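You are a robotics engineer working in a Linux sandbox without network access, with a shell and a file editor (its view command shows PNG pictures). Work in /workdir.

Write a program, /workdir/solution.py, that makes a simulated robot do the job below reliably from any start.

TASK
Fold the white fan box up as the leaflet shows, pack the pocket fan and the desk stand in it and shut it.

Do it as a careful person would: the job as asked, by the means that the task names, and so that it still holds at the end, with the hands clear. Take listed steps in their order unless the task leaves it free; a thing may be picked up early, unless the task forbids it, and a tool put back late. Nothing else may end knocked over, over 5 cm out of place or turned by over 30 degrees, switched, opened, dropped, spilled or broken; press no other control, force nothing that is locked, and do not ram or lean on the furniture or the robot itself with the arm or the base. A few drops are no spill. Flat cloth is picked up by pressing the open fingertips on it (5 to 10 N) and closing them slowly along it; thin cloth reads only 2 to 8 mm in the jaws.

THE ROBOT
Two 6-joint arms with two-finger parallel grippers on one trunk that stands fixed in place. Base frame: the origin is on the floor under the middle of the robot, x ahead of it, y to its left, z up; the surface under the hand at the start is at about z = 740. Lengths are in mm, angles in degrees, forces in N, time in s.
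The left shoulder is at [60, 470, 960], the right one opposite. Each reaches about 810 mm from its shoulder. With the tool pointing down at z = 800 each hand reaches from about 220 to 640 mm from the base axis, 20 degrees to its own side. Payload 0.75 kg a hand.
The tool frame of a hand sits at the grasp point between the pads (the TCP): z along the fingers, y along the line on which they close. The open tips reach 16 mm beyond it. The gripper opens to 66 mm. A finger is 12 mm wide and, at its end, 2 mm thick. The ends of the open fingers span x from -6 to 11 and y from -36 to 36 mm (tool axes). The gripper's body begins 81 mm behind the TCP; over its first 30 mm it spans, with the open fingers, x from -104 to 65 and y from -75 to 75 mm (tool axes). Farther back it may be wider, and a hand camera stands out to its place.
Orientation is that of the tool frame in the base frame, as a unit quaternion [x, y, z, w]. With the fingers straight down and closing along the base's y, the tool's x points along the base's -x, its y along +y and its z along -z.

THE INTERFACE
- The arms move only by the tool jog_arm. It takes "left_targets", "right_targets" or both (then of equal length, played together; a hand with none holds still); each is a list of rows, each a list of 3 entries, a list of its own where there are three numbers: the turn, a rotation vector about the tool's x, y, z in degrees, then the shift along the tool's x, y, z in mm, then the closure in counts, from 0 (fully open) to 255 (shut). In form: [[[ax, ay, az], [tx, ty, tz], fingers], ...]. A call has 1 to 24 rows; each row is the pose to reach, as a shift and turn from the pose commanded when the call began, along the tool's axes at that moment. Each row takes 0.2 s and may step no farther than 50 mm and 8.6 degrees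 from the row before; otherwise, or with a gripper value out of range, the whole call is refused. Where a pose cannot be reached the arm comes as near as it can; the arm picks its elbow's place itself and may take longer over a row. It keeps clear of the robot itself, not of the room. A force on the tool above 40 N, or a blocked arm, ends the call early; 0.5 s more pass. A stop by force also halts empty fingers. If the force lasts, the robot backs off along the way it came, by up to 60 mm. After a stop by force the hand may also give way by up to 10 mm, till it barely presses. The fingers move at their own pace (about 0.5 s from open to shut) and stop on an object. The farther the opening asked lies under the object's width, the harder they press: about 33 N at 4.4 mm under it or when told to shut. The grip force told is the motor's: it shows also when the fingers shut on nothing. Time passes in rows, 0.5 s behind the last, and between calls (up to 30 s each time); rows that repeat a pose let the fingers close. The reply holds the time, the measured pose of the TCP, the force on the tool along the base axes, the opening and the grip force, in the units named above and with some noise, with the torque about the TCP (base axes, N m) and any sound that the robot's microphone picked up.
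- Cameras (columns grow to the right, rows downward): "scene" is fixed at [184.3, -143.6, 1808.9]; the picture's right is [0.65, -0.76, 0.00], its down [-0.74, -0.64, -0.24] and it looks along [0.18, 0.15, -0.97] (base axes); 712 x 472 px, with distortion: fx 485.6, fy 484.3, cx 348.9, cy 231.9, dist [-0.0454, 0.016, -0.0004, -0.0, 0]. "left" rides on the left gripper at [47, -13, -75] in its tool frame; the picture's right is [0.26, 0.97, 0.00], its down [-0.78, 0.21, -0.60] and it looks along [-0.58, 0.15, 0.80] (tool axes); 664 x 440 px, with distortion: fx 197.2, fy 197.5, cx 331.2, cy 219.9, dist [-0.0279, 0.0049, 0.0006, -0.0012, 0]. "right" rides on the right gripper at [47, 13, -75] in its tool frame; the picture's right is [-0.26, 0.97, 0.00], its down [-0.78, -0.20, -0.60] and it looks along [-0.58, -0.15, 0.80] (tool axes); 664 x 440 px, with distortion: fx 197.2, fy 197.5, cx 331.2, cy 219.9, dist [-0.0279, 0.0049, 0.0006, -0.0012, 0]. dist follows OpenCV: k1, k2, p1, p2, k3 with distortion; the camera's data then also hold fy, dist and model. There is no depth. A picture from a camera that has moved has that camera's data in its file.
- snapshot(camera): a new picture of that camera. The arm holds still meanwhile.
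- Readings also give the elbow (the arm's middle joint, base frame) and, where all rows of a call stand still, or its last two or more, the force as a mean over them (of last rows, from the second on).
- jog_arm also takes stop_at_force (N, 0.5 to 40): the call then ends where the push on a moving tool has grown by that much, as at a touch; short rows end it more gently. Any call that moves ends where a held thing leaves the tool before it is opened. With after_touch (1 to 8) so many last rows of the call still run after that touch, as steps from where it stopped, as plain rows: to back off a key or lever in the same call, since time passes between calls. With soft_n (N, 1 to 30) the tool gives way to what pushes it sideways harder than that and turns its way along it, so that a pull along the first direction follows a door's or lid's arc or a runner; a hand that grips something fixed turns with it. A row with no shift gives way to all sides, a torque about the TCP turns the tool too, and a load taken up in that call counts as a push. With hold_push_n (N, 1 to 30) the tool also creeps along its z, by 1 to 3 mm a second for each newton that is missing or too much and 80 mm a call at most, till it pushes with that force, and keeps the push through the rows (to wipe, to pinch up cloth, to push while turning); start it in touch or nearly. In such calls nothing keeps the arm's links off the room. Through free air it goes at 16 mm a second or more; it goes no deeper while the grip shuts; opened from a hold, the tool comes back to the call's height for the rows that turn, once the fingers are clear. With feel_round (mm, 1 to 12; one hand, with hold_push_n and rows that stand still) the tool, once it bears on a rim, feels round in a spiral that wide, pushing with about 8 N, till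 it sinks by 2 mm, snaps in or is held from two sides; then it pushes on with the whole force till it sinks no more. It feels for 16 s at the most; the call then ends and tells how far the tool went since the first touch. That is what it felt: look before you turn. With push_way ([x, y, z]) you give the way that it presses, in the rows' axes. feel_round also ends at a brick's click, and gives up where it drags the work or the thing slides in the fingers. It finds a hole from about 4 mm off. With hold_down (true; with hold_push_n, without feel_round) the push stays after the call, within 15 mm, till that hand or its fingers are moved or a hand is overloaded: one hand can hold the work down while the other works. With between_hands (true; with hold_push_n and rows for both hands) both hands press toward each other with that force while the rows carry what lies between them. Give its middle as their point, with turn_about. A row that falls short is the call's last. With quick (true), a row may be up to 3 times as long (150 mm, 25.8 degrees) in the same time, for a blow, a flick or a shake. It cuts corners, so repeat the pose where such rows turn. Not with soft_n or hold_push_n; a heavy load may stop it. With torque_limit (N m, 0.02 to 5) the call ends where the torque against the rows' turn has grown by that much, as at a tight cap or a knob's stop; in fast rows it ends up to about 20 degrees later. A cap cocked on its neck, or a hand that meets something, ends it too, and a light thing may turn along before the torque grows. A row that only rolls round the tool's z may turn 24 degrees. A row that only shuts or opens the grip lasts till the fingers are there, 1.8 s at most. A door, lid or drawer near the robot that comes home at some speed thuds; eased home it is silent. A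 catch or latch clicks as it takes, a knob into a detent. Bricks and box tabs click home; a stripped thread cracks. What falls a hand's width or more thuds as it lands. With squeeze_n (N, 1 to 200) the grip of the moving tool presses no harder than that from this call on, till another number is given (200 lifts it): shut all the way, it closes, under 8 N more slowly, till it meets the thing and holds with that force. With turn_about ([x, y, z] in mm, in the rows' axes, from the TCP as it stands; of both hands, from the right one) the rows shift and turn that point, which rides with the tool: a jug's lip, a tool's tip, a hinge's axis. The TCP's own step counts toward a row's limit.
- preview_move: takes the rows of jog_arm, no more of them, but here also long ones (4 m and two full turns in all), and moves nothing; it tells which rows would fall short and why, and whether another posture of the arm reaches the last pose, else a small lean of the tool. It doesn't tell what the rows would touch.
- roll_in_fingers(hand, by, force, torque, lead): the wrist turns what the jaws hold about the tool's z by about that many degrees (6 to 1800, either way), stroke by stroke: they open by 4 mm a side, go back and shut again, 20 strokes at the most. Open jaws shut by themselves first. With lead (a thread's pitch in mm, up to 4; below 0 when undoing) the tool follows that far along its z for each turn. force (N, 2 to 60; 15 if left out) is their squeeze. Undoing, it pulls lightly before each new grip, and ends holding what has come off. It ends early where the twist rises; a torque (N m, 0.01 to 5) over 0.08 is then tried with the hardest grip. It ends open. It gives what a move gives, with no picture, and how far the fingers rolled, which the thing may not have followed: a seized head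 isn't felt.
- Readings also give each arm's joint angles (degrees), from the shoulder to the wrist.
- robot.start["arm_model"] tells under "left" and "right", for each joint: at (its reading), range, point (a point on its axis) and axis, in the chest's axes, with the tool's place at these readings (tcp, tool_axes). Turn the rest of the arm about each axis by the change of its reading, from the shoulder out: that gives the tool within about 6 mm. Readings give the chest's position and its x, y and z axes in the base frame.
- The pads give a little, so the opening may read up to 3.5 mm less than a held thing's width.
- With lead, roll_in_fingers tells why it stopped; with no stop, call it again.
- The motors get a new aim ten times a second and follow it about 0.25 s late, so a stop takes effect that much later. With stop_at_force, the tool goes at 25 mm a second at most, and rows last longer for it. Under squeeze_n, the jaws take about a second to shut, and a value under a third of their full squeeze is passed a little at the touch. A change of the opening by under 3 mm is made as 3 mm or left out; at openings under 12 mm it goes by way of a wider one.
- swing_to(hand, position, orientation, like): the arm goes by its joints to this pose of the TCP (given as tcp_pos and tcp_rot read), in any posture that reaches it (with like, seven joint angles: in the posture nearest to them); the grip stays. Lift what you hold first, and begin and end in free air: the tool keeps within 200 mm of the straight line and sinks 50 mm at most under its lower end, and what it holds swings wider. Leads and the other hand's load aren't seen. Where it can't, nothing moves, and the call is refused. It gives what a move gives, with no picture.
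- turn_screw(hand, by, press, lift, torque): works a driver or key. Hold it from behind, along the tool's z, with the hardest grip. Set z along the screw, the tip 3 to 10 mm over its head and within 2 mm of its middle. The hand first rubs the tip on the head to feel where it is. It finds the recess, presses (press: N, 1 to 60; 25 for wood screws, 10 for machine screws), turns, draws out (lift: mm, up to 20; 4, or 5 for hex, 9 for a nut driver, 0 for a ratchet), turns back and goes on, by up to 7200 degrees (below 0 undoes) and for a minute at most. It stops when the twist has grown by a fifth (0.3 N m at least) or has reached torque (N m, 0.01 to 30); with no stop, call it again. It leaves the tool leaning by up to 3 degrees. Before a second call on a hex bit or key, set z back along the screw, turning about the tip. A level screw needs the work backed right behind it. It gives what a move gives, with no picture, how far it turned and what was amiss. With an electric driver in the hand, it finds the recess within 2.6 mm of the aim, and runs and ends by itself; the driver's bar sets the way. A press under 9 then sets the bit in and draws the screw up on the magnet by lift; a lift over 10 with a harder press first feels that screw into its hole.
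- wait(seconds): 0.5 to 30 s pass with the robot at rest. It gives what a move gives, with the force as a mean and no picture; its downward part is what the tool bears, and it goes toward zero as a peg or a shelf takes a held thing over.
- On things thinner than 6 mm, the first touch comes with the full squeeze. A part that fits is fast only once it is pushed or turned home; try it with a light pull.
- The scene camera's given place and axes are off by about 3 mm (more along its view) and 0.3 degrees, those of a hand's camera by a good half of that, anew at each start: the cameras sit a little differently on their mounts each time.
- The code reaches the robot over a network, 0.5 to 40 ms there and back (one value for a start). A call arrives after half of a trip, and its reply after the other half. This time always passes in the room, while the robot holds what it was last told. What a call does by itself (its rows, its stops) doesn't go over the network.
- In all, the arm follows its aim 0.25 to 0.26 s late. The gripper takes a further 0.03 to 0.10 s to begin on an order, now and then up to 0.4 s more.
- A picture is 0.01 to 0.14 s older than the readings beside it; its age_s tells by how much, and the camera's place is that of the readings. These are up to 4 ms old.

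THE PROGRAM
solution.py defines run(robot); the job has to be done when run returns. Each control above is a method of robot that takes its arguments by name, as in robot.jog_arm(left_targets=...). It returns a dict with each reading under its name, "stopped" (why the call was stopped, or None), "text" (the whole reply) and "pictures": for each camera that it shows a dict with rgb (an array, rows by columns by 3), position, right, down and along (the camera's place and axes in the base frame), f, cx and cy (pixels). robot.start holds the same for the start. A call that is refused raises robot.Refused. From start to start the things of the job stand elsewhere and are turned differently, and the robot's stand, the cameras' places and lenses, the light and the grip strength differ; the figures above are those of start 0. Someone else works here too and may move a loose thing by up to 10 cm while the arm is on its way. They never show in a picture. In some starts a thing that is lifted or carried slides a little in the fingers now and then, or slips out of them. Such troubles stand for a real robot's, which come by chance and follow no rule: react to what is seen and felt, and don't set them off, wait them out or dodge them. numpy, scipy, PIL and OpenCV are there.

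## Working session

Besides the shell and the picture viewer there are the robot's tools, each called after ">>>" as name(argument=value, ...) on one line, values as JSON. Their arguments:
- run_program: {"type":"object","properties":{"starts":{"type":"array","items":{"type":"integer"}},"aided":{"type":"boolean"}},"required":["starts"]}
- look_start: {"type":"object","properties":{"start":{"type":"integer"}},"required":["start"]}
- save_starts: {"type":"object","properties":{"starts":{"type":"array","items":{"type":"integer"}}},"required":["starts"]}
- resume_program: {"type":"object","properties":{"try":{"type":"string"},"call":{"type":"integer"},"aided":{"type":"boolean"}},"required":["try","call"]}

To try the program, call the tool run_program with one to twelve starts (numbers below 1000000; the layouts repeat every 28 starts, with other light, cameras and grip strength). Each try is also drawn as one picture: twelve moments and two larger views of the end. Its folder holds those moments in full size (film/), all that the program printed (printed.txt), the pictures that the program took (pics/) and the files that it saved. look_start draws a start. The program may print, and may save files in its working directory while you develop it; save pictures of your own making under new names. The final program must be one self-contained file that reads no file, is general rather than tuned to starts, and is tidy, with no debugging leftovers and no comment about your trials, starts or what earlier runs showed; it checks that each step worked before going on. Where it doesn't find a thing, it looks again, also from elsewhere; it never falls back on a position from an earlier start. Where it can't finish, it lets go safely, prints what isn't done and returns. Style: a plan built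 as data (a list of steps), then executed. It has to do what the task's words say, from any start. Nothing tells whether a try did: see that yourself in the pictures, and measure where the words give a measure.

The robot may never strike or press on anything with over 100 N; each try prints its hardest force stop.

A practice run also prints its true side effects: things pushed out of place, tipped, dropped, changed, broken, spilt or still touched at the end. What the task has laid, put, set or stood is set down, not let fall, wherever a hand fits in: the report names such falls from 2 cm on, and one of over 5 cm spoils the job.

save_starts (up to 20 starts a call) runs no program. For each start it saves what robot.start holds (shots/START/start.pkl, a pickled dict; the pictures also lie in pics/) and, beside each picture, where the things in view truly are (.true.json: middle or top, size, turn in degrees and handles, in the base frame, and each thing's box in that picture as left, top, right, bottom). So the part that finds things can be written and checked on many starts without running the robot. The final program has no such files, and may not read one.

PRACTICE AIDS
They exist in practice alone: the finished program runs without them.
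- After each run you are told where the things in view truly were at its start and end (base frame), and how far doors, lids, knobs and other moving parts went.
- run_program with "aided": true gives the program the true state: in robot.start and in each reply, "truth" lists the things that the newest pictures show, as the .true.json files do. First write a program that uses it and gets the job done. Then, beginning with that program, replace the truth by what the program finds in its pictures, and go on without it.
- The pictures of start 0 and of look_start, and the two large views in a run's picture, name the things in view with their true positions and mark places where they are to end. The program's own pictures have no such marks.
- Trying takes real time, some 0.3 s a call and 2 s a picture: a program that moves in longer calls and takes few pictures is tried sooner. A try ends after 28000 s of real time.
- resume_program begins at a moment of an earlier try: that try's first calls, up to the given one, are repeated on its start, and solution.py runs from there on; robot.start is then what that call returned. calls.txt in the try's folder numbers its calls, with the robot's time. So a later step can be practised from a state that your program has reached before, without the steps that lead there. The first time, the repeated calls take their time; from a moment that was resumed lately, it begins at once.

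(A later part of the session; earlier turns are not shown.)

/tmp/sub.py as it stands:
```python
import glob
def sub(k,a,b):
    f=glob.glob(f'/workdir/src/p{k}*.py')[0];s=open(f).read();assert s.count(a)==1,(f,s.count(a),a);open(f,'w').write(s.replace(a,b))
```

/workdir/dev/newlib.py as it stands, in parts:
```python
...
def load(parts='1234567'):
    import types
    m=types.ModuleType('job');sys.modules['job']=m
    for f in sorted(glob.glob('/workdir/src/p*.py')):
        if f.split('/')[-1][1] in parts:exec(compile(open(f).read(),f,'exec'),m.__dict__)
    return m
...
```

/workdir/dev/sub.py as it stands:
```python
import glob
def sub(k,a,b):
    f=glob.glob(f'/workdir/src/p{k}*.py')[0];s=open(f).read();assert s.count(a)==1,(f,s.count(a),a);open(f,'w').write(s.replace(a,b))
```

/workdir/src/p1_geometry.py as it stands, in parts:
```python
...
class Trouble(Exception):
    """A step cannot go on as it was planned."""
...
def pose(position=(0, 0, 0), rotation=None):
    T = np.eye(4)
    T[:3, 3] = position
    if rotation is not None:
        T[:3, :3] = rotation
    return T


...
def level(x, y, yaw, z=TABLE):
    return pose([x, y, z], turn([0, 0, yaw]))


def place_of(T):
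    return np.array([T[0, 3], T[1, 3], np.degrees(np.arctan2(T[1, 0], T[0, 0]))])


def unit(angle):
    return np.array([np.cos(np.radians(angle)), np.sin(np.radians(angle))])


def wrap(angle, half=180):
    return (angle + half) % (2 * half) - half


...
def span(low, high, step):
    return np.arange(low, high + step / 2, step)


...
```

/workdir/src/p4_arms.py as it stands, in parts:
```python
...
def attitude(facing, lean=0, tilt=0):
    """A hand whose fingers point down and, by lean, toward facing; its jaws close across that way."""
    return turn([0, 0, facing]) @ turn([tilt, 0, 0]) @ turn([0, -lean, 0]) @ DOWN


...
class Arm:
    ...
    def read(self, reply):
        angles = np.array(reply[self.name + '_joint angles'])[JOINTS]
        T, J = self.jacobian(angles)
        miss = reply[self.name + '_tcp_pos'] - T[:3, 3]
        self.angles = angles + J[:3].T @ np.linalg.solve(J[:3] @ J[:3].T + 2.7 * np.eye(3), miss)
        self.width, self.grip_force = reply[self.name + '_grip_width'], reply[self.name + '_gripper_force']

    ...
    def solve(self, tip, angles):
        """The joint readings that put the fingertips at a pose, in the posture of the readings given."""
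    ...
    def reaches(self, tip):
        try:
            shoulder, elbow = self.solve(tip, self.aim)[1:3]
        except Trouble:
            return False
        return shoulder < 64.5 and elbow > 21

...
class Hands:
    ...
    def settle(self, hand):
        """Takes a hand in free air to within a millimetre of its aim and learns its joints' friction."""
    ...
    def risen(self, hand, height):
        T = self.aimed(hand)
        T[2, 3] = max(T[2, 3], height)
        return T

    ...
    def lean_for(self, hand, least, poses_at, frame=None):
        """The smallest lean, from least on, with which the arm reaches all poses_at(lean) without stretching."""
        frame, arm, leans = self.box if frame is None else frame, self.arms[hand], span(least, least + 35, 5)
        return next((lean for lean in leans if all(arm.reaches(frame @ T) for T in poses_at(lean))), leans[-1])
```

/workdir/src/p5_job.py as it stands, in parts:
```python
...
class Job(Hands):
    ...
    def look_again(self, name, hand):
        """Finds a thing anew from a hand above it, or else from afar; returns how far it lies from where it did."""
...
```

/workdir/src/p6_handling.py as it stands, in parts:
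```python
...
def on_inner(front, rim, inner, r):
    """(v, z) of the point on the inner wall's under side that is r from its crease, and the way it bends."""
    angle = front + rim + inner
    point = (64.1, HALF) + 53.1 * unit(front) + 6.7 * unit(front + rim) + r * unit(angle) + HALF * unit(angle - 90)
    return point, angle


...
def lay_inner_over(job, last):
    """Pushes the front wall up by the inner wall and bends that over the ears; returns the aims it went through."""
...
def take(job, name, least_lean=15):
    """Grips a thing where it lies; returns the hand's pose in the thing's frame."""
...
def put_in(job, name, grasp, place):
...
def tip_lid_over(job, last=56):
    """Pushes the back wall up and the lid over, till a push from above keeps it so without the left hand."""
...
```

```bash
cd /workdir; grep -v " \. " runs/096*/out.txt | grep -v "trouble probe" | cut -c1-400 | tail -32
```

```text
379 glance right 396.4,24.7,-9.5 d 0.2,0.2,0.3 n115 s0.91 err -2.6,-1.3,0.5
383 glance left 395.0,24.1,-10.0 d -1.2,-0.9,-0.5 n63 s0.90 err -4.0,-1.9,0.0
403 glance right 392.8,34.9,-9.5 d -4.1,10.3,0.5 n78 s0.67 err -6.2,8.9,0.5
403 left at [31. 60.  9.] grip 13.3 0.1
403 every row is in reach
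403 right hand would fall short: row 2, 3, 4, 5 (row 2: the arm would meet the other arm; short by 32.0 mm and 0.0 degrees; no clear posture reaches the last pose from here; it does with the tool turned by [17.0, -24.0, -1.0] degrees about the base axes)
403 -65 (90, 18, -20) ['ok', '3o', '2o', '2o', '3o', '3o', '3o']
403 -65 (90, 30, -20) ['ok', '4o', '3o', '3o', '4o', '4o', '4o']
403 -65 (90, 40, -20) ['ok', '4o', '4o', '1p', 'ok', 'ok', 'ok']
403 -65 (90, 18, -30) ['ok', 'ok', '4o', '3o', '4o', '4o', '4o']
403 -65 (90, 18, -10) ['2o', '2o', '2o', '2o', '2o', '2o', '2o']
403 -65 (90, 30, -10) ['3o', '3o', '3o', '3o', '3o', '3o', '3o']
403 -65 (90, 18, 0) ['2o', '2o', '1o', '1o', '2o', '2o', '2o']
403 -80 (90, 18, -20) ['ok', 'ok', '3o', '2o', '4o', '4o', '4o']
403 -65 (70, 18, -20) ['2o', '2o', '1o', '1o', '2o', '2o', '2o']
403 -65 (110, 18, -20) ['4o', '3o', '3o', '3o', '4o', '4o', '4o']
403 -65 (60, 25, -10) ['2o', '2o', '2o', '2o', '2o', '2o', '2o']
403 -65 (45, 25, 0) ['3o', '2o', '2o', '2o', '2o', '2o', '3o']
403 -65 (120, 25, -10) ['3o', '3o', '2o', '2o', '3o', '3o', '3o']
403 !! trouble roll_front:329 the right arm cannot reach [338. 104. 816.]
403 !! trouble roll_front:329 the right arm cannot reach [353. 102. 816.]
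403 !! trouble roll_front:329 the right arm cannot reach [368.  99. 816.]
403 !! trouble roll_front:329 the right arm cannot reach [383.  97. 816.]
403 !! trouble roll_front:329 the right arm cannot reach [338. 104. 831.]
403 !! trouble roll_front:329 the right arm cannot reach [338. 104. 846.]
403 !! trouble roll_front:329 the right arm cannot reach [338. 104. 861.]
403 -65 (90, 5, -20) ['ik', 'ik', 'ik', 'ik', 'ik', 'ik', 'ik']
```

```bash
cd /workdir; ulimit -v 2500000; export OMP_NUM_THREADS=1
python3 - <<'E'
import sys;sys.path.insert(0,'dev')
from sub import sub
sub(6,"return Aim(pose([-65, v, z], attitude(90, 18, -20)), 0)","return Aim(pose([-70, v, z], attitude(90, 26, -27)), 0)")
sub(6,"""    front, rim, inner = (job.folds[name] for name in ('front', 'rim', 'inner'))
    stages = [(front, 0, inner, 1), (62, 2, inner + 4, 2), (74, 3, inner + 10, 3), (84, 5, inner + 18, 4),
              (86, 6, inner + 28, 5)] + [(88, 9, angle, 6) for angle in span(last - 22, last, 11) if angle > inner + 32]
    path = []
    for front, give, inner, force in stages:
        (v, z), angle = on_inner(front, rim + give, inner, 40)
""","""    rim, bend = job.folds['rim'], job.folds['rim'] + job.folds['inner']
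    stages = [(job.folds['front'], 0, bend, 1), (62, 2, bend + 6, 2), (74, 3, bend + 13, 3), (84, 5, bend + 23, 4),
              (86, 6, bend + 34, 5)] + [(88, 9, angle, 6) for angle in span(last - 22, last, 11) if angle > bend + 41]
    path = []
    for front, give, angle, force in stages:
        (v, z), angle = on_inner(front, rim + give, min(angle, max(last, bend)) - rim - give, 40)
""")
sub(6,"lay_inner_over(job, 100)","lay_inner_over(job, 109)")
sub(6,"""        lay_inner_over(job, 114)
        job.folds['rim'] = 25
""","""        lay_inner_over(job, 123)
        job.folds['rim'] = 30
""")
E
cat > /tmp/r.py <<'E'
import sys;sys.path.insert(0,'/workdir/dev')
from newlib import *
m=load();st=pickle.load(open('/workdir/runs/093_start6/state18.pkl','rb'));job=m.Job.__new__(m.Job);job.__dict__.update(st['job']);arm=job.arms['right']
print(job.packed_fan,m.place_of(job.box),job.places)
for spot in((45,20),(-45,20)):
  for f in (80,70,60):print(spot,f,job.lean_for('right',15,lambda lean:[m.pose([*spot,z],m.attitude(f,lean)) for z in (8,90)]),end='; ')
print()
arm.aim=arm.solve(m.PARKED['right'],arm.aim)
for lean in(15,35):
 for f in(20,50,75):
  print('lean',lean,'facing',f)
  for x in(270,320,400,480,560,620):
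    print(x,''.join('.' if all(arm.reaches(m.pose([*(np.array([x,y])-b*m.unit(f)),746+u],m.attitude(f,lean))) for b,u in((45,110),(15,62),(0,0),(0,85))) else 'X' for y in range(-200,-620,-40)),end='  ')
  print()
E
python3 /tmp/r.py; python3 - <<'E'
import json,glob
for n in('desk stand','pocket fan'):
    o=[]
    for d in sorted(glob.glob('/workdir/shots/*/')):
        for f in glob.glob(d+'**/*.true.json',recursive=True):
            t=json.load(open(f));t=t if isinstance(t,list) else t.get('things',t)
            c=[x['centre'][:2] for x in t if x['name']==n]
            if c:o.append(tuple(map(int,c[0])));break
    print(n,sorted(set(o)))
E
```

```text
[-15.3 -17.5 -13.4] [402.8  33.6  11.8] {'fan': array([391.5,  13.2,  -1.6]), 'stand': array([ 330., -390.,    0.])}
(45, 20) 80 30.0; (45, 20) 70 25.0; (45, 20) 60 25.0; (-45, 20) 80 15.0; (-45, 20) 70 15.0; (-45, 20) 60 15.0; 
lean 15 facing 20
270 ...........  320 ...........  400 ...........  480 ...........  560 ...........  620 ...........  
lean 15 facing 50
270 ...........  320 ...........  400 ...........  480 ...........  560 ...........  620 ...........  
lean 15 facing 75
270 ...........  320 ...........  400 ...........  480 ...........  560 ...........  620 X..........  
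lean 35 facing 20
270 ..X....XXX.  320 ..X....X...  400 ...........  480 ...........  560 ...........  620 ...........  
lean 35 facing 50
270 ...XXXX....  320 ...........  400 ...........  480 ...........  560 ...........  620 ...........  
lean 35 facing 75
270 ...........  320 ...........  400 ...........  480 ...........  560 ...........  620 ..........X  
desk stand [(254, -334), (255, -240), (279, -333), (287, -284), (295, -491), (325, -441), (326, -314), (328, -264), (337, -467), (344, -408), (354, -409), (363, -226), (379, -304), (379, -247), (384, -337), (405, -326), (410, -344), (432, -239), (436, -385), (445, -427), (445, -369), (457, -394), (467, -378), (471, -259), (502, -345), (518, -313), (584, -444), (614, -264)]
pocket fan [(323, 261), (329, 394), (337, 494), (339, 436), (342, 328), (349, 266), (359, 373), (363, 432), (364, 386), (369, 431), (373, 242), (387, 384), (391, 262), (408, 374), (412, 351), (417, 321), (424, 479), (429, 339), (430, 436), (439, 398), (446, 211), (448, 418), (458, 481), (479, 234), (485, 255), (498, 366), (526, 389), (554, 352)]
```

```bash
cd /workdir; python3 - <<'E'
import sys,glob;sys.path.insert(0,'dev')
from sub import sub
f=glob.glob('src/p6*')[0];s=open(f).read()
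a=s.index("def take(job, name");b=s.index("    job.settle(hand)\n    job.go(frame, step=10, **{hand: [grasp]})")
s=s[:a]+'''def take(job, name, least_lean=15):
    """Grips a thing where it lies; returns the hand's pose in the thing's frame."""
    (hand, grip_at, height, width, _), arm = PACKING[name], job.arms[PACKING[name].hand]

    def grasp_at(facing, lean):
        return pose([grip_at, 0, height], attitude(facing - job.places[name][2], lean))

    def near(back, up, facing, lean):
        return pose([*(-back * unit(facing)), up]) @ level(*job.places[name]) @ grasp_at(facing, lean)

    def still_there(back, up):
        job.go(np.eye(4), **{hand: [Aim(near(back, up, *way), OPEN)]})
        return job.look_again(name, hand) < 10

    for _ in range(5):
        facings = [wrap(job.places[name][2] + 20, 90) - 20] if name == 'fan' else [50, 75, 20]
        ways = [(facing, lean) for lean in span(least_lean, 50, 5) for facing in facings]
        way = next((way for way in ways if all(arm.reaches(near(*at, *way)) for at in ((45, 110), (0, 110), (0, 0)))), ways[0])
        job.go(**{hand: [job.risen(hand, 110)]})
        if still_there(45, 110) and still_there(15, 62):
            break
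    else:
        raise Trouble(f'the {name} does not stay in one place')
    grasp, frame = grasp_at(*way), level(*job.places[name])
    job.go(frame, step=15, **{hand: [pose([0, 0, z]) @ grasp for z in (45, 28)]})
'''+s[b:]
open(f,'w').write(s)
sub(6,"STAND_FACING, FLAP_V = 20, 52","FLAP_V = 52")
sub(6,"""    put_in(job, 'stand', take(job, 'stand', lean), (*spot, facing - STAND_FACING))
""","""    grasp = take(job, 'stand', lean)
    put_in(job, 'stand', grasp, (*spot, facing + 180 - place_of(grasp)[2]))
""")
sub(6,"""def shut_lid(job):
    if job.folds['back'] + job.folds['lid'] < 150:
        tip_lid_over(job)
""","""def lid_is_home(job):
    return 'flap' in job.fixed and job.folds['back'] + job.folds['lid'] > 174


def shut_lid(job):
    job.fixed.discard('flap')
    if job.folds['back'] + job.folds['lid'] < 165:
        tip_lid_over(job)
""")
sub(6,"""    job.folds.update(back=89, lid=93, flap=86)
""","""    job.folds.update(back=88, lid=94)
    job.fix(flap=85)
""")
sub(7,"""Step = namedtuple('Step', 'what action station wanted slack', defaults=(None, {}, 0))""","""Step = namedtuple('Step', 'what action station wanted slack check', defaults=(None, {}, 0, None))""")
sub(7,"FREE, {'back': 80, 'lid': 84})]","FREE, {'back': 80, 'lid': 80}, check=lid_is_home)]")
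sub(7,"""    return all(job.folds[name] >= least - slack for name, least in step.wanted.items())
""","""    return all(job.folds[name] >= least - slack for name, least in step.wanted.items()) and (not step.check or step.check(job))
""")
E
dev/go "resume='093_start4 093_start6',first=10"
```

```text
093_start4 266
093_start6 286
```

>>> resume_program(try="093_start4", call=266, aided=true)

```text
start 4: the program ran to its end; ended at 1050 s after 419 calls; force stops 1, the hardest at 40 N; side effects: none; picture: runs/097_start4/film.png
truly, at the start (base frame, mm): white fan box middle [406.0, 70.0, 741.0], turned 172.0 degrees; pocket fan middle [342.0, 328.0, 751.0], turned 158.0 degrees; white fan box inside top [406.0, 68.0, 743.0], turned 172.0 degrees; desk stand middle [384.0, -337.0, 748.0], turned 35.0 degrees; white fan box lid middle [383.0, -105.0, 741.0], turned to -0.0 degrees (shut 90.0, open 0.0); white fan box lid flap middle [373.0, -185.0, 741.0], turned to -0.0 degrees (shut 90.0, open 0.0); white fan box inner wall middle [426.0, 219.0, 741.0], turned to -0.0 degrees (shut 90.0, open 0.0); white fan box right lid wing middle [243.0, -89.0, 741.0], turned to 0.0 degrees (shut 90.0, open 0.0); white fan box back wall middle [395.0, -20.0, 741.0], turned to -0.0 degrees (shut 90.0, open 0.0); white fan box wall top middle [422.0, 190.0, 741.0], turned to -0.0 degrees (shut 90.0, open 0.0); white fan box right back ear middle [243.0, 1.0, 741.0], turned to 0.0 degrees (shut 90.0, open 0.0); white fan box front wall middle [418.0, 160.0, 741.0], turned to -0.0 degrees (shut 90.0, open 0.0); white fan box left lid wing middle [523.0, -126.0, 741.0], turned to 0.0 degrees (shut 90.0, open 0.0); white fan box left front ear middle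 [570.0, 139.0, 741.0], turned to -0.0 degrees (shut 90.0, open 0.0); white fan box right side middle [255.0, 90.0, 741.0], turned to 0.0 degrees (shut 90.0, open 0.0); white fan box left back ear middle [546.0, -39.0, 741.0], turned to 0.0 degrees (shut 90.0, open 0.0)
truly, at the end (base frame, mm): white fan box middle [401.0, 28.0, 741.0], turned -172.0 degrees; white fan box wall top middle [392.0, 89.0, 795.0], turned to 86.9 degrees (shut 90.0, open 0.0); white fan box front wall middle [392.0, 92.0, 768.0], turned to 89.5 degrees (shut 90.0, open 0.0); white fan box inner wall middle [393.0, 85.0, 769.0], turned to 92.3 degrees (shut 90.0, open 0.0); white fan box lid flap middle [394.0, 80.0, 766.0], turned to 84.3 degrees (shut 90.0, open 0.0); white fan box right back ear middle [313.0, -46.0, 768.0], turned to 89.5 degrees (shut 90.0, open 0.0); white fan box back wall middle [410.0, -36.0, 768.0], turned to 87.8 degrees (shut 90.0, open 0.0); white fan box lid middle [402.0, 21.0, 791.0], turned to 95.4 degrees (shut 90.0, open 0.0); white fan box right side middle [276.0, 10.0, 768.0], turned to 89.8 degrees (shut 90.0, open 0.0)
truly, parts that move: white fan box lid turns from 90 (shut) to 0 (open) degrees: -0 at the start, -0.4 to 95.4 on the way, 95.4 at the end; white fan box lid flap turns from 90 (shut) to 0 (open) degrees: -0 at the start, -0 to 100.8 on the way, 84.3 at the end; white fan box inner wall turns from 90 (shut) to 0 (open) degrees: -0 at the start, -0 to 132.7 on the way, 92.3 at the end; white fan box right lid wing turns from 90 (shut) to 0 (open) degrees: 0 at the start, 0 to 170.6 on the way, 98.7 at the end; white fan box back wall turns from 90 (shut) to 0 (open) degrees: -0 at the start, -0.1 to 90.6 on the way, 87.8 at the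 end; white fan box wall top turns from 90 (shut) to 0 (open) degrees: -0 at the start, -0 to 92.8 on the way, 86.9 at the end; white fan box right back ear turns from 90 (shut) to 0 (open) degrees: 0 at the start, 0 to 92.2 on the way, 89.5 at the end; white fan box front wall turns from 90 (shut) to 0 (open) degrees: -0 at the start, -0.1 to 90.6 on the way, 89.5 at the end
```

>>> resume_program(try="093_start6", call=286, aided=true)

```text
start 6: the program ran to its end; ended at 796 s after 265 calls; force stops 2, the hardest at 42 N; side effects: none; picture: runs/098_start6/film.png
truly, at the start (base frame, mm): white fan box middle [390.0, 84.0, 741.0], turned -176.0 degrees; pocket fan middle [424.0, 479.0, 751.0], turned 21.0 degrees; white fan box inside top [390.0, 82.0, 743.0], turned -176.0 degrees; desk stand middle [328.0, -264.0, 748.0], turned -4.0 degrees; white fan box inner wall middle [381.0, 233.0, 741.0], turned to -0.0 degrees (shut 90.0, open 0.0); white fan box wall top middle [382.0, 204.0, 741.0], turned to -0.0 degrees (shut 90.0, open 0.0); white fan box front wall middle [384.0, 174.0, 741.0], turned to -0.0 degrees (shut 90.0, open 0.0); white fan box right lid wing middle [260.0, -104.0, 741.0], turned to 0.0 degrees (shut 90.0, open 0.0); white fan box right front ear middle [232.0, 164.0, 741.0], turned to -0.0 degrees (shut 90.0, open 0.0); white fan box right back ear middle [243.0, -16.0, 741.0], turned to 0.0 degrees (shut 90.0, open 0.0); white fan box left front ear middle [537.0, 183.0, 741.0], turned to -0.0 degrees (shut 90.0, open 0.0); white fan box lid middle [401.0, -92.0, 741.0], turned to -0.0 degrees (shut 90.0, open 0.0); white fan box back wall middle [396.0, -7.0, 741.0], turned to -0.0 degrees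 (shut 90.0, open 0.0); white fan box right side middle [237.0, 74.0, 741.0], turned to 0.0 degrees (shut 90.0, open 0.0); white fan box lid flap middle [406.0, -173.0, 741.0], turned to -0.0 degrees (shut 90.0, open 0.0); white fan box left side middle [543.0, 93.0, 741.0], turned to 0.0 degrees (shut 90.0, open 0.0)
truly, at the end (base frame, mm): white fan box middle [374.0, 8.0, 742.0], turned -168.0 degrees; pocket fan middle [424.0, 479.0, 751.0], turned 21.0 degrees; white fan box inside top [374.0, 7.0, 743.0], turned -168.0 degrees; desk stand middle [334.0, -389.0, 748.0], turned -4.0 degrees; white fan box lid flap middle [428.0, -243.0, 742.0], turned to 0.0 degrees (shut 90.0, open 0.0); white fan box right lid wing middle [274.0, -197.0, 742.0], turned to 0.3 degrees (shut 90.0, open 0.0); white fan box lid middle [411.0, -164.0, 741.0], turned to 0.0 degrees (shut 90.0, open 0.0); white fan box wall top middle [354.0, 103.0, 787.0], turned to 33.8 degrees (shut 90.0, open 0.0); white fan box inner wall middle [359.0, 79.0, 799.0], turned to 73.2 degrees (shut 90.0, open 0.0); white fan box front wall middle [357.0, 87.0, 763.0], turned to 52.2 degrees (shut 90.0, open 0.0); white fan box right back ear middle [290.0, -72.0, 770.0], turned to 89.4 degrees (shut 90.0, open 0.0); white fan box left front ear middle [457.0, 89.0, 769.0], turned to 89.0 degrees (shut 90.0, open 0.0); white fan box back wall middle [393.0, -80.0, 742.0], turned to -0.0 degrees (shut 90.0, open 0.0); white fan box right front ear middle [264.0, 48.0, 770.0], turned to 87.4 degrees (shut 90.0, open 0.0); white fan box left lid wing middle [550.0, -137.0, 742.0], turned to 0.1 degrees (shut 90.0, open 0.0); white fan box right side middle [249.0, -19.0, 768.0], turned to 86.3 degrees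 (shut 90.0, open 0.0)
truly, parts that move: white fan box inner wall turns from 90 (shut) to 0 (open) degrees: -0 at the start, -0 to 127.5 on the way, 73.2 at the end; white fan box wall top turns from 90 (shut) to 0 (open) degrees: -0 at the start, -0.1 to 60 on the way, 33.8 at the end; white fan box front wall turns from 90 (shut) to 0 (open) degrees: -0 at the start, -0.1 to 90.6 on the way, 52.2 at the end; white fan box right lid wing turns from 90 (shut) to 0 (open) degrees: 0 at the start, 0 to 0.3 on the way, 0.3 at the end; white fan box right front ear turns from 90 (shut) to 0 (open) degrees: -0 at the start, -0 to 99 on the way, 87.4 at the end; white fan box right back ear turns from 90 (shut) to 0 (open) degrees: 0 at the start, 0 to 90.3 on the way, 89.4 at the end; white fan box left front ear turns from 90 (shut) to 0 (open) degrees: -0 at the start, -0 to 95 on the way, 89 at the end; white fan box lid turns from 90 (shut) to 0 (open) degrees: -0 at the start, -0 to 0.2 on the way, 0 at the end
```

```bash
cd /workdir; dev/s 097; dev/s 098; for r in 097 098; do grep -E "pinch_up:122|bend_over:165" runs/$r*/out.txt | head -2 | cut -c1-150; grep -E "survey " runs/$r*/out.txt | tail -1 | cut -c1-200; done
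```

```text
## 097_start4 DONE 10@266 11@305 12@328 13@350 14@393 15@429 16@479 17@516 18@540 19@561 20@582
   [20] 613 !! trouble lead:546 stopped in row 1 (right hand): the force on the tool passed its limit at 40 N (the readings are from after the stop); the commanded pose is now th
## 098_start6 FAIL 10@286 11@326 12@349 13@371
   [13] 406 !! trouble press_tabs_home:350 the tabs did not click home
   [13] 464 !! trouble roll_front:318 stopped in row 1 (left hand): the force on the tool passed its limit at 42 N (the readings are from after the stop); the commanded pose is n
   [13] 500 !! trouble roll_front:318 stopped in row 1 (left hand): the force on the tool passed its limit at 40 N (the readings are from after the stop); the commanded pose is n
   [13] 541 !! trouble press_tabs_home:350 the tabs did not click home
   [13] 546 !! FAILED the tabs did not click home
282 . pinch_up:122 l:-29.9,142.8,19.9 e0.1,1.0,-1.1 w48 p-0,-2,-20 F-5,7,26 | 409,32,741,-7 inner=40 rim=6
300 . bend_over:165 l:34.5,143.8,87.9 e1.1,-1.0,0.2 w66 p0,0,0 F1,-1,-5 | 410,28,741,-8 inner=30 rim=1 front=1
680 survey  394.2,24.3,7.7 d -4.9,-1.3,-0.3 n454 s0.75 err -6.8,-3.7,-0.3 rim=90/87 back*=93/88 lid*=85/95 Fbe=95/90 Fw=102/98 Ns=97/90 Nbe=94/90
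302 . pinch_up:122 l:-30.4,143.2,18.8 e-0.4,0.1,-2.1 w48 p-0,-2,-20 F-4,7,23 | 405,34,741,-6 inner=38 rim=8
321 . bend_over:165 l:33.2,144.4,88.0 e-0.2,-0.4,0.3 w66 p0,0,0 F1,-0,-5 | 406,33,741,-7 inner=30 rim=1 front=0
509 survey  389.5,19.8,-2.6 d -0.4,-9.5,-1.1 n583 s0.88 err -3.5,-1.2,0.4 front*=52/52 rim*=30/29 inner*=72/73
```

```bash
cd /workdir; W=230 dev/w 098 386 412 | grep -v "hold:\|survey:83"; W=230 dev/w 097 596 680 | grep -v "hold:\|survey:83\|let_go"
```

```text
## runs/098_start6
386 lay_inner_over:294 l:33.5,61.8,42.7 e0.1,-0.3,0.7 w66 p1,1,-4 F2,-3,6 |407,34,-7 inner=110 front=90
387 roll_front:318 l:32.6,54.9,32.2 e-0.8,1.4,-1.5 w45 p0,3,-5 F-8,5,5 r:-29.8,-6.9,4.8 e-0.8,0.4,-1.1 w6 p-0,-2,-19 F-1,-3,23 |407,34,-6 inner=124 rim=10
388 roll_front:318 l:32.1,54.4,29.1 e-1.4,-2.2,1.3 w39 p0,4,-5 F3,-6,8 r:-29.7,-6.7,4.7 e-0.7,0.5,-1.1 w6 p0,-3,-19 F-2,-3,26 |407,34,-6 inner=126 rim=12
389 roll_front:318 l:31.9,58.3,23.4 e-1.5,-0.9,-0.6 w35 p1,9,-8 F4,-8,10 r:-29.7,-6.7,4.7 e-0.7,0.6,-1.2 w6 p0,-7,-18 F1,3,25 |407,34,-6 rim=22 Ns=86
390 roll_front:318 l:30.9,64.1,16.0 e-2.5,2.8,-5.1 w31 p1,14,-8 F4,-10,9 r:-29.8,-6.7,4.8 e-0.8,0.6,-1.1 w6 p1,-10,-18 F-1,1,22 |407,35,-6 rim=38
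391 roll_front:318 l:30.2,69.4,11.2 e-3.2,6.0,-7.5 w26 p2,17,-6 F6,-12,5 r:-29.8,-6.7,4.8 e-0.8,0.6,-1.1 w6 p1,-13,-18 F-1,7,22 |407,35,-6 inner=124 rim=51
392 roll_front:318 l:29.8,70.7,10.4 e-3.6,5.0,-6.7 w23 p3,18,-2 F7,-14,-8 r:-30.2,-6.6,4.8 e-1.2,0.7,-1.0 w6 p1,-15,-17 F0,6,24 |407,35,-6 inner=123 rim=56 Ns=88
393 roll_front:323 l:28.1,68.3,11.0 e-5.4,2.7,-6.1 w9 p3,18,-2 F8,-19,-2 |407,39,-5 inner=121 rim=58
394 roll_front:325 l:28.0,68.3,10.9 e-0.1,0.1,-0.1 w8 p0,0,0 F9,-8,-2 r:-30.5,-5.7,5.1 e-1.4,1.5,-0.7 w6 p0,0,-10 F-3,-3,14 |407,39,-5
395 press_tabs_home:341 r:-31.4,-6.5,77.9 e-2.4,0.8,-2.1 w6 p0,0,0 F-0,-0,-6 |406,41,-6
396 press_tabs_home:342 r:-71.6,-9.7,93.0 e-1.6,0.3,-2.0 w66 p0,0,0 F3,8,-4 |406,41,-6 tilt1
397 glance right 405.5,42.9,-6.8 d 1.4,11.7,0.1 n57 s0.55 err -0.5,1.9,-0.8
398 press_tabs_home:344 r:-68.7,59.0,77.7 e1.3,-0.5,1.7 w42 p0,0,0 F-2,-11,1 |406,41,-6 tilt1
399 press_tabs_home:345 r:-71.6,62.1,61.3 e-1.6,2.6,2.3 w0 p0,0,0 F-2,-2,5 | 405,41,743,-6 tilt1
400 press_tabs_home:348 l:23.4,55.2,11.4 e-3.4,-1.3,0.4 w8 p0,0,-8 F5,-6,-0 r:-75.9,62.2,56.2 e-5.9,2.7,-2.8 w0 p0,0,-10 F1,5,11 |403,39,-5
401 press_tabs_home:348 l:23.1,55.9,11.0 e-3.6,-0.6,0.0 w8 p0,0,-16 F0,-1,5 r:-76.2,62.5,55.7 e-6.1,3.0,-3.3 w0 p0,0,-18 F1,7,22 |403,39,-5
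402 press_tabs_home:348 l:23.2,55.9,10.8 e-3.5,-0.6,-0.2 w8 p0,0,-21 F5,-6,12 r:-76.2,62.3,55.3 e-6.2,2.8,-3.7 w0 p0,0,-24 F3,12,27 |403,39,-5
403 press_tabs_home:348 l:23.1,55.8,10.9 e-3.6,-0.8,-0.1 w8 p0,0,-25 F1,-2,16 r:-76.4,62.2,55.3 e-6.4,2.7,-3.7 w0 p0,0,-27 F0,3,26 |403,39,-5
404 press_tabs_home:348 l:23.2,55.9,10.8 e-3.5,-0.6,-0.2 w8 p0,0,-27 F6,-5,19 r:-76.3,62.3,55.3 e-6.3,2.8,-3.7 w0 p0,0,-29 F3,12,31 |403,39,-5
405 press_tabs_home:348 l:23.2,55.8,10.8 e-3.5,-0.7,-0.2 w8 p0,0,-27 F5,-5,18 r:-76.3,62.3,55.2 e-6.3,2.8,-3.8 w0 p0,0,-29 F2,13,30 |403,39,-5 inner=120 rim=60
406 press_tabs_home:348 l:23.2,55.8,10.8 e-3.5,-0.7,-0.2 w8 p0,0,-27 F5,-5,19 r:-76.3,62.2,55.2 e-6.3,2.7,-3.8 w0 p0,0,-29 F2,13,31 |403,39,-5
406 !! trouble press_tabs_home:350 the tabs did not click home
407 let_go:45 l:31.4,61.9,15.2 e4.6,5.4,4.3 w66 p0,0,0 F5,-2,-2 r:-69.0,65.0,69.1 e1.0,5.5,10.1 w65 p0,0,0 F-0,-1,8 |397,45,1 inner=87 rim=46 front=86
408 let_go:45 l:19.6,53.4,90.9 e-0.2,-0.4,0.3 w66 p0,0,0 F1,-0,-5 r:-97.4,28.4,114.0 e1.5,0.0,-1.9 w66 p0,0,0 F2,12,-4 |390,26,6 inner=73 rim=34 front=52 Nfe=87
409 let_go:45 l:19.2,53.7,170.8 e-0.5,-0.1,0.8 w66 p0,0,0 F1,-1,-5 r:-97.2,27.6,169.2 e1.8,-0.8,-0.8 w66 p0,0,0 F1,6,-3 |390,26,6
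410 let_go:50 l:-137.7,342.5,226.2 e-157.5,288.7,56.2 w66 p0,0,0 F6,-2,1 |390,26,6
411 let_go:50 r:-41.0,-451.0,226.6 e58.0,-479.4,56.6 w66 p0,0,0 F5,2,2 |390,26,6
## runs/097_start4
596 tip_lid_over:531 l:-9.1,63.3,54.2 e0.9,2.7,-4.5 w30 p0,0,-18 F-1,3,18 r:-8.9,-18.8,87.6 e1.1,-2.7,-2.8 w50 p-0,1,-6 F-5,-5,6 |411,32,10 lid=57
597 tip_lid_over:532 l:-6.8,111.3,145.7 e3.2,1.3,0.7 w30 p0,0,0 F-0,-1,-6 |411,31,10
599 watch left 409.5,29.7,10.3 d 2.4,-3.0,0.7 n257 s0.82 err -1.5,-1.3,0.3 back*=95/90 lid*=54/58 flap*=50/54 Nfe=83/90
600 tuck_flap:550 l:-5.5,107.2,97.0 e1.4,0.3,0.9 w40 p0,0,0 F-4,5,2 |411,31,10
601 tuck_flap:551 l:-4.2,96.4,93.9 e2.7,0.5,0.8 w40 p0,0,0 F-3,4,2 |411,31,10
602 lead:546 l:-5.8,93.9,82.3 e1.1,-1.1,2.0 w40 p0,-6,-2 F-0,2,4 r:-12.4,-14.2,83.6 e-0.8,0.1,-2.2 w50 p-0,6,-6 F-4,-3,4 |411,31,10 lid=62 flap=57
603 lead:546 l:-5.4,89.4,75.7 e1.5,-1.6,2.1 w40 p0,-6,-2 F-4,6,4 r:-12.5,-14.1,83.1 e-0.9,0.1,-2.7 w50 p-0,6,-5 F-5,-5,4 |411,31,10 flap=68
604 lead:546 l:-5.5,85.0,68.7 e1.4,-0.9,1.0 w40 p0,-5,-3 F-4,6,3 r:-12.8,-13.9,82.5 e-1.2,0.4,-3.3 w50 p-0,6,-4 F-5,-4,3 |411,31,10 lid=65 flap=77
605 lead:546 l:-4.9,78.7,63.2 e2.0,-1.2,0.5 w40 p0,-5,-3 F-4,6,3 r:-12.2,-12.1,83.9 e-0.7,2.2,-1.9 w50 p-0,6,-3 F-1,-2,2 |413,26,11 lid=68 flap=79 back=88
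606 lead:546 l:-4.9,72.9,58.7 e2.0,-0.1,-0.2 w40 p0,-5,-3 F-3,6,4 r:-12.4,-11.8,84.0 e-0.8,2.5,-1.8 w50 p-0,5,-3 F0,-2,1 |415,21,11 lid=71
607 lead:546 l:-3.6,66.9,56.0 e3.3,1.3,-0.3 w40 p0,-5,-3 F-5,8,3 r:-10.9,-13.3,84.0 e0.7,0.9,-1.8 w50 p-0,4,-2 F-5,-3,2 |417,17,12 lid=73 flap=81 back=86
608 lead:546 l:-3.5,66.3,56.1 e3.4,0.7,-0.3 w39 p0,-5,-3 F-1,6,3 r:-10.8,-13.4,84.1 e0.7,0.8,-1.7 w50 p-0,4,-2 F-4,-3,2 |417,17,12
609 lead:546 l:-3.0,65.4,55.8 e3.9,-1.3,5.2 w40 p0,-6,-2 F-0,4,11 r:-10.0,-13.5,84.1 e1.5,-0.9,0.6 w50 p-0,6,-7 F-3,-5,9 |417,17,12
610 lead:546 l:-2.2,64.5,55.6 e4.6,-3.2,13.6 w39 p0,-6,-3 F-6,15,23 r:-9.7,-13.3,83.9 e1.9,-3.1,4.2 w50 p-0,6,-7 F-9,-12,15 |417,17,12 flap=83
611 lead:546 l:0.3,64.8,55.0 e7.2,-3.2,16.8 w40 p0,-5,-5 F-6,16,27 r:-7.2,-12.8,84.0 e4.3,-4.6,8.2 w50 p-0,6,-9 F-12,-16,22 |420,17,11
612 lead:546 l:0.4,64.6,55.0 e7.3,-3.3,16.9 w39 p0,-6,-2 F-7,18,25 r:-7.2,-12.6,84.1 e4.3,-5.2,10.0 w50 p-0,5,-8 F-14,-17,22 |420,17,11 lid=72
613 >> stopped in row 1 (right hand): the force on the tool passed its limit at 40 N (the readings are from after the stop); the commanded pose is now the measured one
613 lead:546 l:2.0,67.2,52.7 e8.9,-0.5,14.6 w40 p0,-5,-5 F-1,1,1 r:-6.0,-12.0,84.3 e5.5,-5.4,12.0 w50 p-0,7,-12 F2,1,2 |421,16,11 back=88
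613 !! trouble lead:546 stopped in row 1 (right hand): the force on the tool passed its limit at 40 N (the readings are from after the stop); the commanded pose is now the measured one
622 survey  414.0,4.4,9.2 d -0.1,-25.7,-1.1 n43 s0.08 err -7.0,-5.6,0.2 back*=57/50 lid*=38/42 flap=51/55 Fbe=94/90 Fw=102/99 Nfe=83/90
623 drag:45 l:2.1,61.4,147.6 e2.1,0.6,3.7 w66 p0,0,0 F-4,9,-0 |421,10,9
624 glance left 414.4,8.1,8.8 d 1.0,3.6,-0.4 n54 s0.84 err -6.6,-1.9,-0.2
625 drag:47 l:0.8,60.8,83.3 e0.8,-0.0,4.4 w32 p0,0,0 F-0,-0,2 |421,10,9
626 drag:48 l:1.7,61.1,37.2 e1.7,0.3,3.3 w32 p0,0,0 F-0,0,2 |421,10,9
627 drag:49 l:1.9,60.9,36.8 e1.9,0.1,2.9 w9 p0,0,0 F1,-2,6 |421,11,9 inner=92
628 drag:51 l:1.4,60.1,36.5 e1.4,-0.7,2.6 w9 p0,0,0 F5,-9,-2 |402,31,7
629 drag:52 l:1.2,60.6,36.3 e1.2,-0.2,2.4 w32 p0,0,0 F4,-8,-3 |402,31,7 rim=87
630 drag:53 l:1.2,60.1,111.3 e1.2,-0.7,1.3 w32 p0,0,0 F1,-1,-5 |402,31,7
634 survey  395.5,25.9,6.8 d 0.1,-4.2,0.8 n1 s0.00 err -6.5,-5.1,-0.2 back=55/50 Fbe=95/90 Fw=102/99 Nfe=84/90 Nbe=94/90
636 glance left 396.6,29.5,7.7 d 1.5,3.5,0.8 n100 s0.77 err -5.4,-1.5,0.7
639 hold_rim:472 l:-7.6,62.9,57.1 e2.4,2.3,-1.6 w30 p-0,-2,-20 F-3,3,21 |402,31,7
640 tip_lid_over:528 r:-11.8,-105.2,105.0 e-1.8,0.9,0.1 w50 p0,0,0 F-6,-3,3 |402,31,7
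641 tip_lid_over:529 r:-10.5,-28.7,100.6 e-0.5,-1.0,-1.5 w50 p0,2,-2 F-7,-6,3 |402,31,7 lid=52 back=82
642 tip_lid_over:530 r:-10.8,-27.0,99.7 e-0.8,0.7,-2.4 w50 p0,4,-3 F-5,-6,4 |402,31,7
643 tip_lid_over:530 r:-11.1,-24.1,97.8 e-1.1,1.1,-2.2 w50 p0,4,-3 F-4,-4,3 |402,31,7 lid=55
644 tip_lid_over:530 r:-11.0,-22.6,96.3 e-1.0,0.1,-1.5 w50 p1,3,-3 F-6,-4,5 |402,31,7 lid=57
645 tip_lid_over:530 r:-10.8,-20.3,94.9 e-0.8,0.1,-0.6 w50 p1,3,-2 F-6,-6,4 |402,31,7 back=85
646 tip_lid_over:530 r:-10.8,-17.8,92.6 e-0.8,0.4,-0.5 w50 p1,3,-2 F-6,-4,4 |402,31,7 lid=60
647 tip_lid_over:530 r:-10.8,-15.5,90.4 e-0.8,0.6,-0.1 w50 p1,2,-2 F-6,-5,4 |402,31,7 lid=62
648 tip_lid_over:531 l:-7.6,62.8,57.1 e2.4,2.3,-1.6 w30 p0,0,-18 F-2,3,19 r:-10.9,-14.9,87.7 e-0.9,1.2,-2.8 w50 p0,1,-6 F0,-1,5 |402,31,7 lid=64 back=86
649 tip_lid_over:532 l:-8.3,110.6,147.4 e1.7,0.6,2.4 w30 p0,0,0 F1,-1,-5 |402,31,7
651 watch left 399.1,29.4,7.0 d 2.4,-0.5,-0.6 n294 s0.79 err -2.9,-1.6,0.0 back*=90/86 lid*=61/65 flap*=52/54 Fbe=95/90 Fw=102/99 Nfe=84/90 Nbe=94/90
652 tuck_flap:550 l:-6.0,112.6,79.9 e0.9,0.4,2.1 w39 p0,0,0 F-3,3,4 |402,31,7
653 tuck_flap:551 l:-5.2,101.7,76.9 e1.8,0.5,2.1 w39 p0,0,0 F-3,5,3 |402,31,7 lid=66
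654 lead:546 l:-5.2,96.3,69.1 e1.7,-1.3,2.2 w40 p-0,-6,-2 F-4,8,2 r:-14.0,-14.9,83.4 e-0.7,-0.1,-3.7 w50 p0,5,-6 F-0,-3,6 |402,31,7 lid=68 flap=60
655 lead:546 l:-5.4,92.2,62.4 e1.5,-0.8,1.4 w41 p-0,-6,-2 F-4,7,3 r:-14.3,-15.2,82.9 e-0.9,-0.4,-4.2 w50 p0,5,-5 F-1,-5,4 |402,31,7 lid=70 flap=68
656 lead:546 l:-5.2,87.4,57.5 e1.7,-0.2,1.6 w41 p-0,-6,-3 F-4,7,3 r:-14.2,-15.1,83.0 e-0.8,-0.3,-4.1 w50 p0,6,-4 F-0,-2,3 |402,31,7 flap=76 back=85
657 lead:546 l:-5.3,81.4,52.9 e1.6,0.1,1.2 w41 p-0,-6,-3 F-3,6,3 r:-14.3,-14.4,83.6 e-0.9,0.5,-3.6 w50 p0,6,-3 F1,-1,2 |402,31,7 flap=86
658 lead:546 l:-5.6,75.1,48.5 e1.3,0.7,-0.3 w41 p-0,-6,-4 F-4,8,3 r:-14.3,-13.9,84.0 e-1.0,0.9,-3.2 w50 p0,6,-1 F-0,-3,1 |403,28,8 flap=90
659 lead:546 l:-5.5,68.7,46.3 e1.5,1.5,-0.6 w40 p-0,-6,-4 F-5,8,2 r:-14.3,-14.0,84.1 e-1.0,0.9,-3.1 w50 p0,5,-0 F-1,-2,2 |403,27,8 flap=98
660 lead:546 l:-5.4,68.3,46.5 e1.6,1.1,-0.5 w40 p-0,-6,-3 F-5,9,2 r:-14.4,-14.1,84.0 e-1.0,0.8,-3.1 w50 p0,5,-0 F-1,-2,2 |403,27,8
661 lead:546 l:-5.5,67.6,42.5 e1.4,-0.1,1.4 w40 p-0,-6,-2 F0,3,2 r:-14.3,-13.7,82.2 e-0.9,-0.4,-2.4 w50 p0,6,-7 F-3,-4,8 |403,26,8 lid=73
662 lead:546 l:-5.6,67.5,40.3 e1.3,-0.4,2.1 w41 p-0,-6,-2 F1,1,4 r:-14.1,-13.2,81.5 e-0.8,-0.9,-1.4 w50 p0,5,-7 F-6,-7,8 |403,26,8
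663 lead:546 l:-5.5,68.0,39.2 e1.4,0.1,1.0 w41 p-0,-6,-3 F1,2,2 r:-13.9,-11.6,80.7 e-0.6,-0.2,-0.4 w50 p0,5,-6 F-8,-7,10 |403,27,8 flap=100
664 lead:546 l:-5.5,68.2,39.0 e1.4,0.3,0.8 w41 p-0,-6,-2 F0,2,1 r:-13.7,-10.3,80.3 e-0.3,0.3,0.9 w50 p0,5,-8 F-3,-6,13 |404,27,8 back=87
665 lead:546 l:-6.3,67.7,38.9 e0.6,0.0,0.8 w41 p-0,-6,-2 F-3,6,2 r:-14.9,-10.1,72.7 e-1.5,-0.3,-4.8 w50 p0,5,-10 F-3,-5,8 |403,26,8 lid=81
666 lead:546 l:-6.2,66.6,39.3 e0.7,-0.5,1.2 w40 p-0,-6,-2 F-6,9,0 r:-15.2,-10.4,70.1 e-1.9,-1.6,-4.7 w50 p0,5,-9 F-3,-5,8 |403,26,8 lid=83 flap=98
667 lead:546 l:-6.0,66.4,39.0 e0.9,-0.7,0.9 w40 p-0,-6,-2 F-4,6,1 r:-15.2,-10.2,69.7 e-1.8,-1.4,-5.1 w50 p0,5,-8 F-2,-5,7 |403,26,8
668 tuck_flap:558 l:-6.8,88.3,63.8 e0.1,0.3,0.7 w41 p0,0,0 F4,-5,-5 |401,28,8 flap=94
669 tuck_flap:559 l:-9.3,110.0,147.8 e0.7,0.0,2.8 w41 p0,0,0 F-1,0,-4 r:-16.3,-9.7,68.2 e-2.9,-0.9,-6.6 w50 p0,1,-7 F-3,-2,5 |401,28,8 lid=84
671 watch left 398.9,26.3,8.0 d -0.5,-3.0,1.0 n339 s0.74 err -2.1,-1.7,-0.0 back*=95/87 lid*=76/84 flap*=84/93 Fbe=95/90 Fw=102/98 Nfe=84/90 Nbe=94/90
672 shut_lid:576 r:-12.1,-3.2,56.1 e-2.1,0.7,-1.2 w50 p0,0,-8 F-4,-3,10 |401,28,8 lid=95 flap=84
673 shut_lid:577 r:-12.6,-2.1,55.5 e-2.6,1.9,-1.7 w50 p0,0,-16 F-2,-1,18 |401,28,8
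674 shut_lid:578 |401,28,8
675 shut_lid:579 r:-11.8,-2.0,147.7 e-1.8,2.0,-2.3 w50 p0,0,0 F1,2,-5 |401,28,8
676 shut_lid:582 |401,28,8
680 survey  394.2,24.3,7.7 d -4.9,-1.3,-0.3 n454 s0.75 err -6.8,-3.7,-0.3 rim=90/87 back*=93/88 lid*=85/95 Fbe=95/90 Fw=102/98 Ns=97/90 Nbe=94/90
680 == DONE
```

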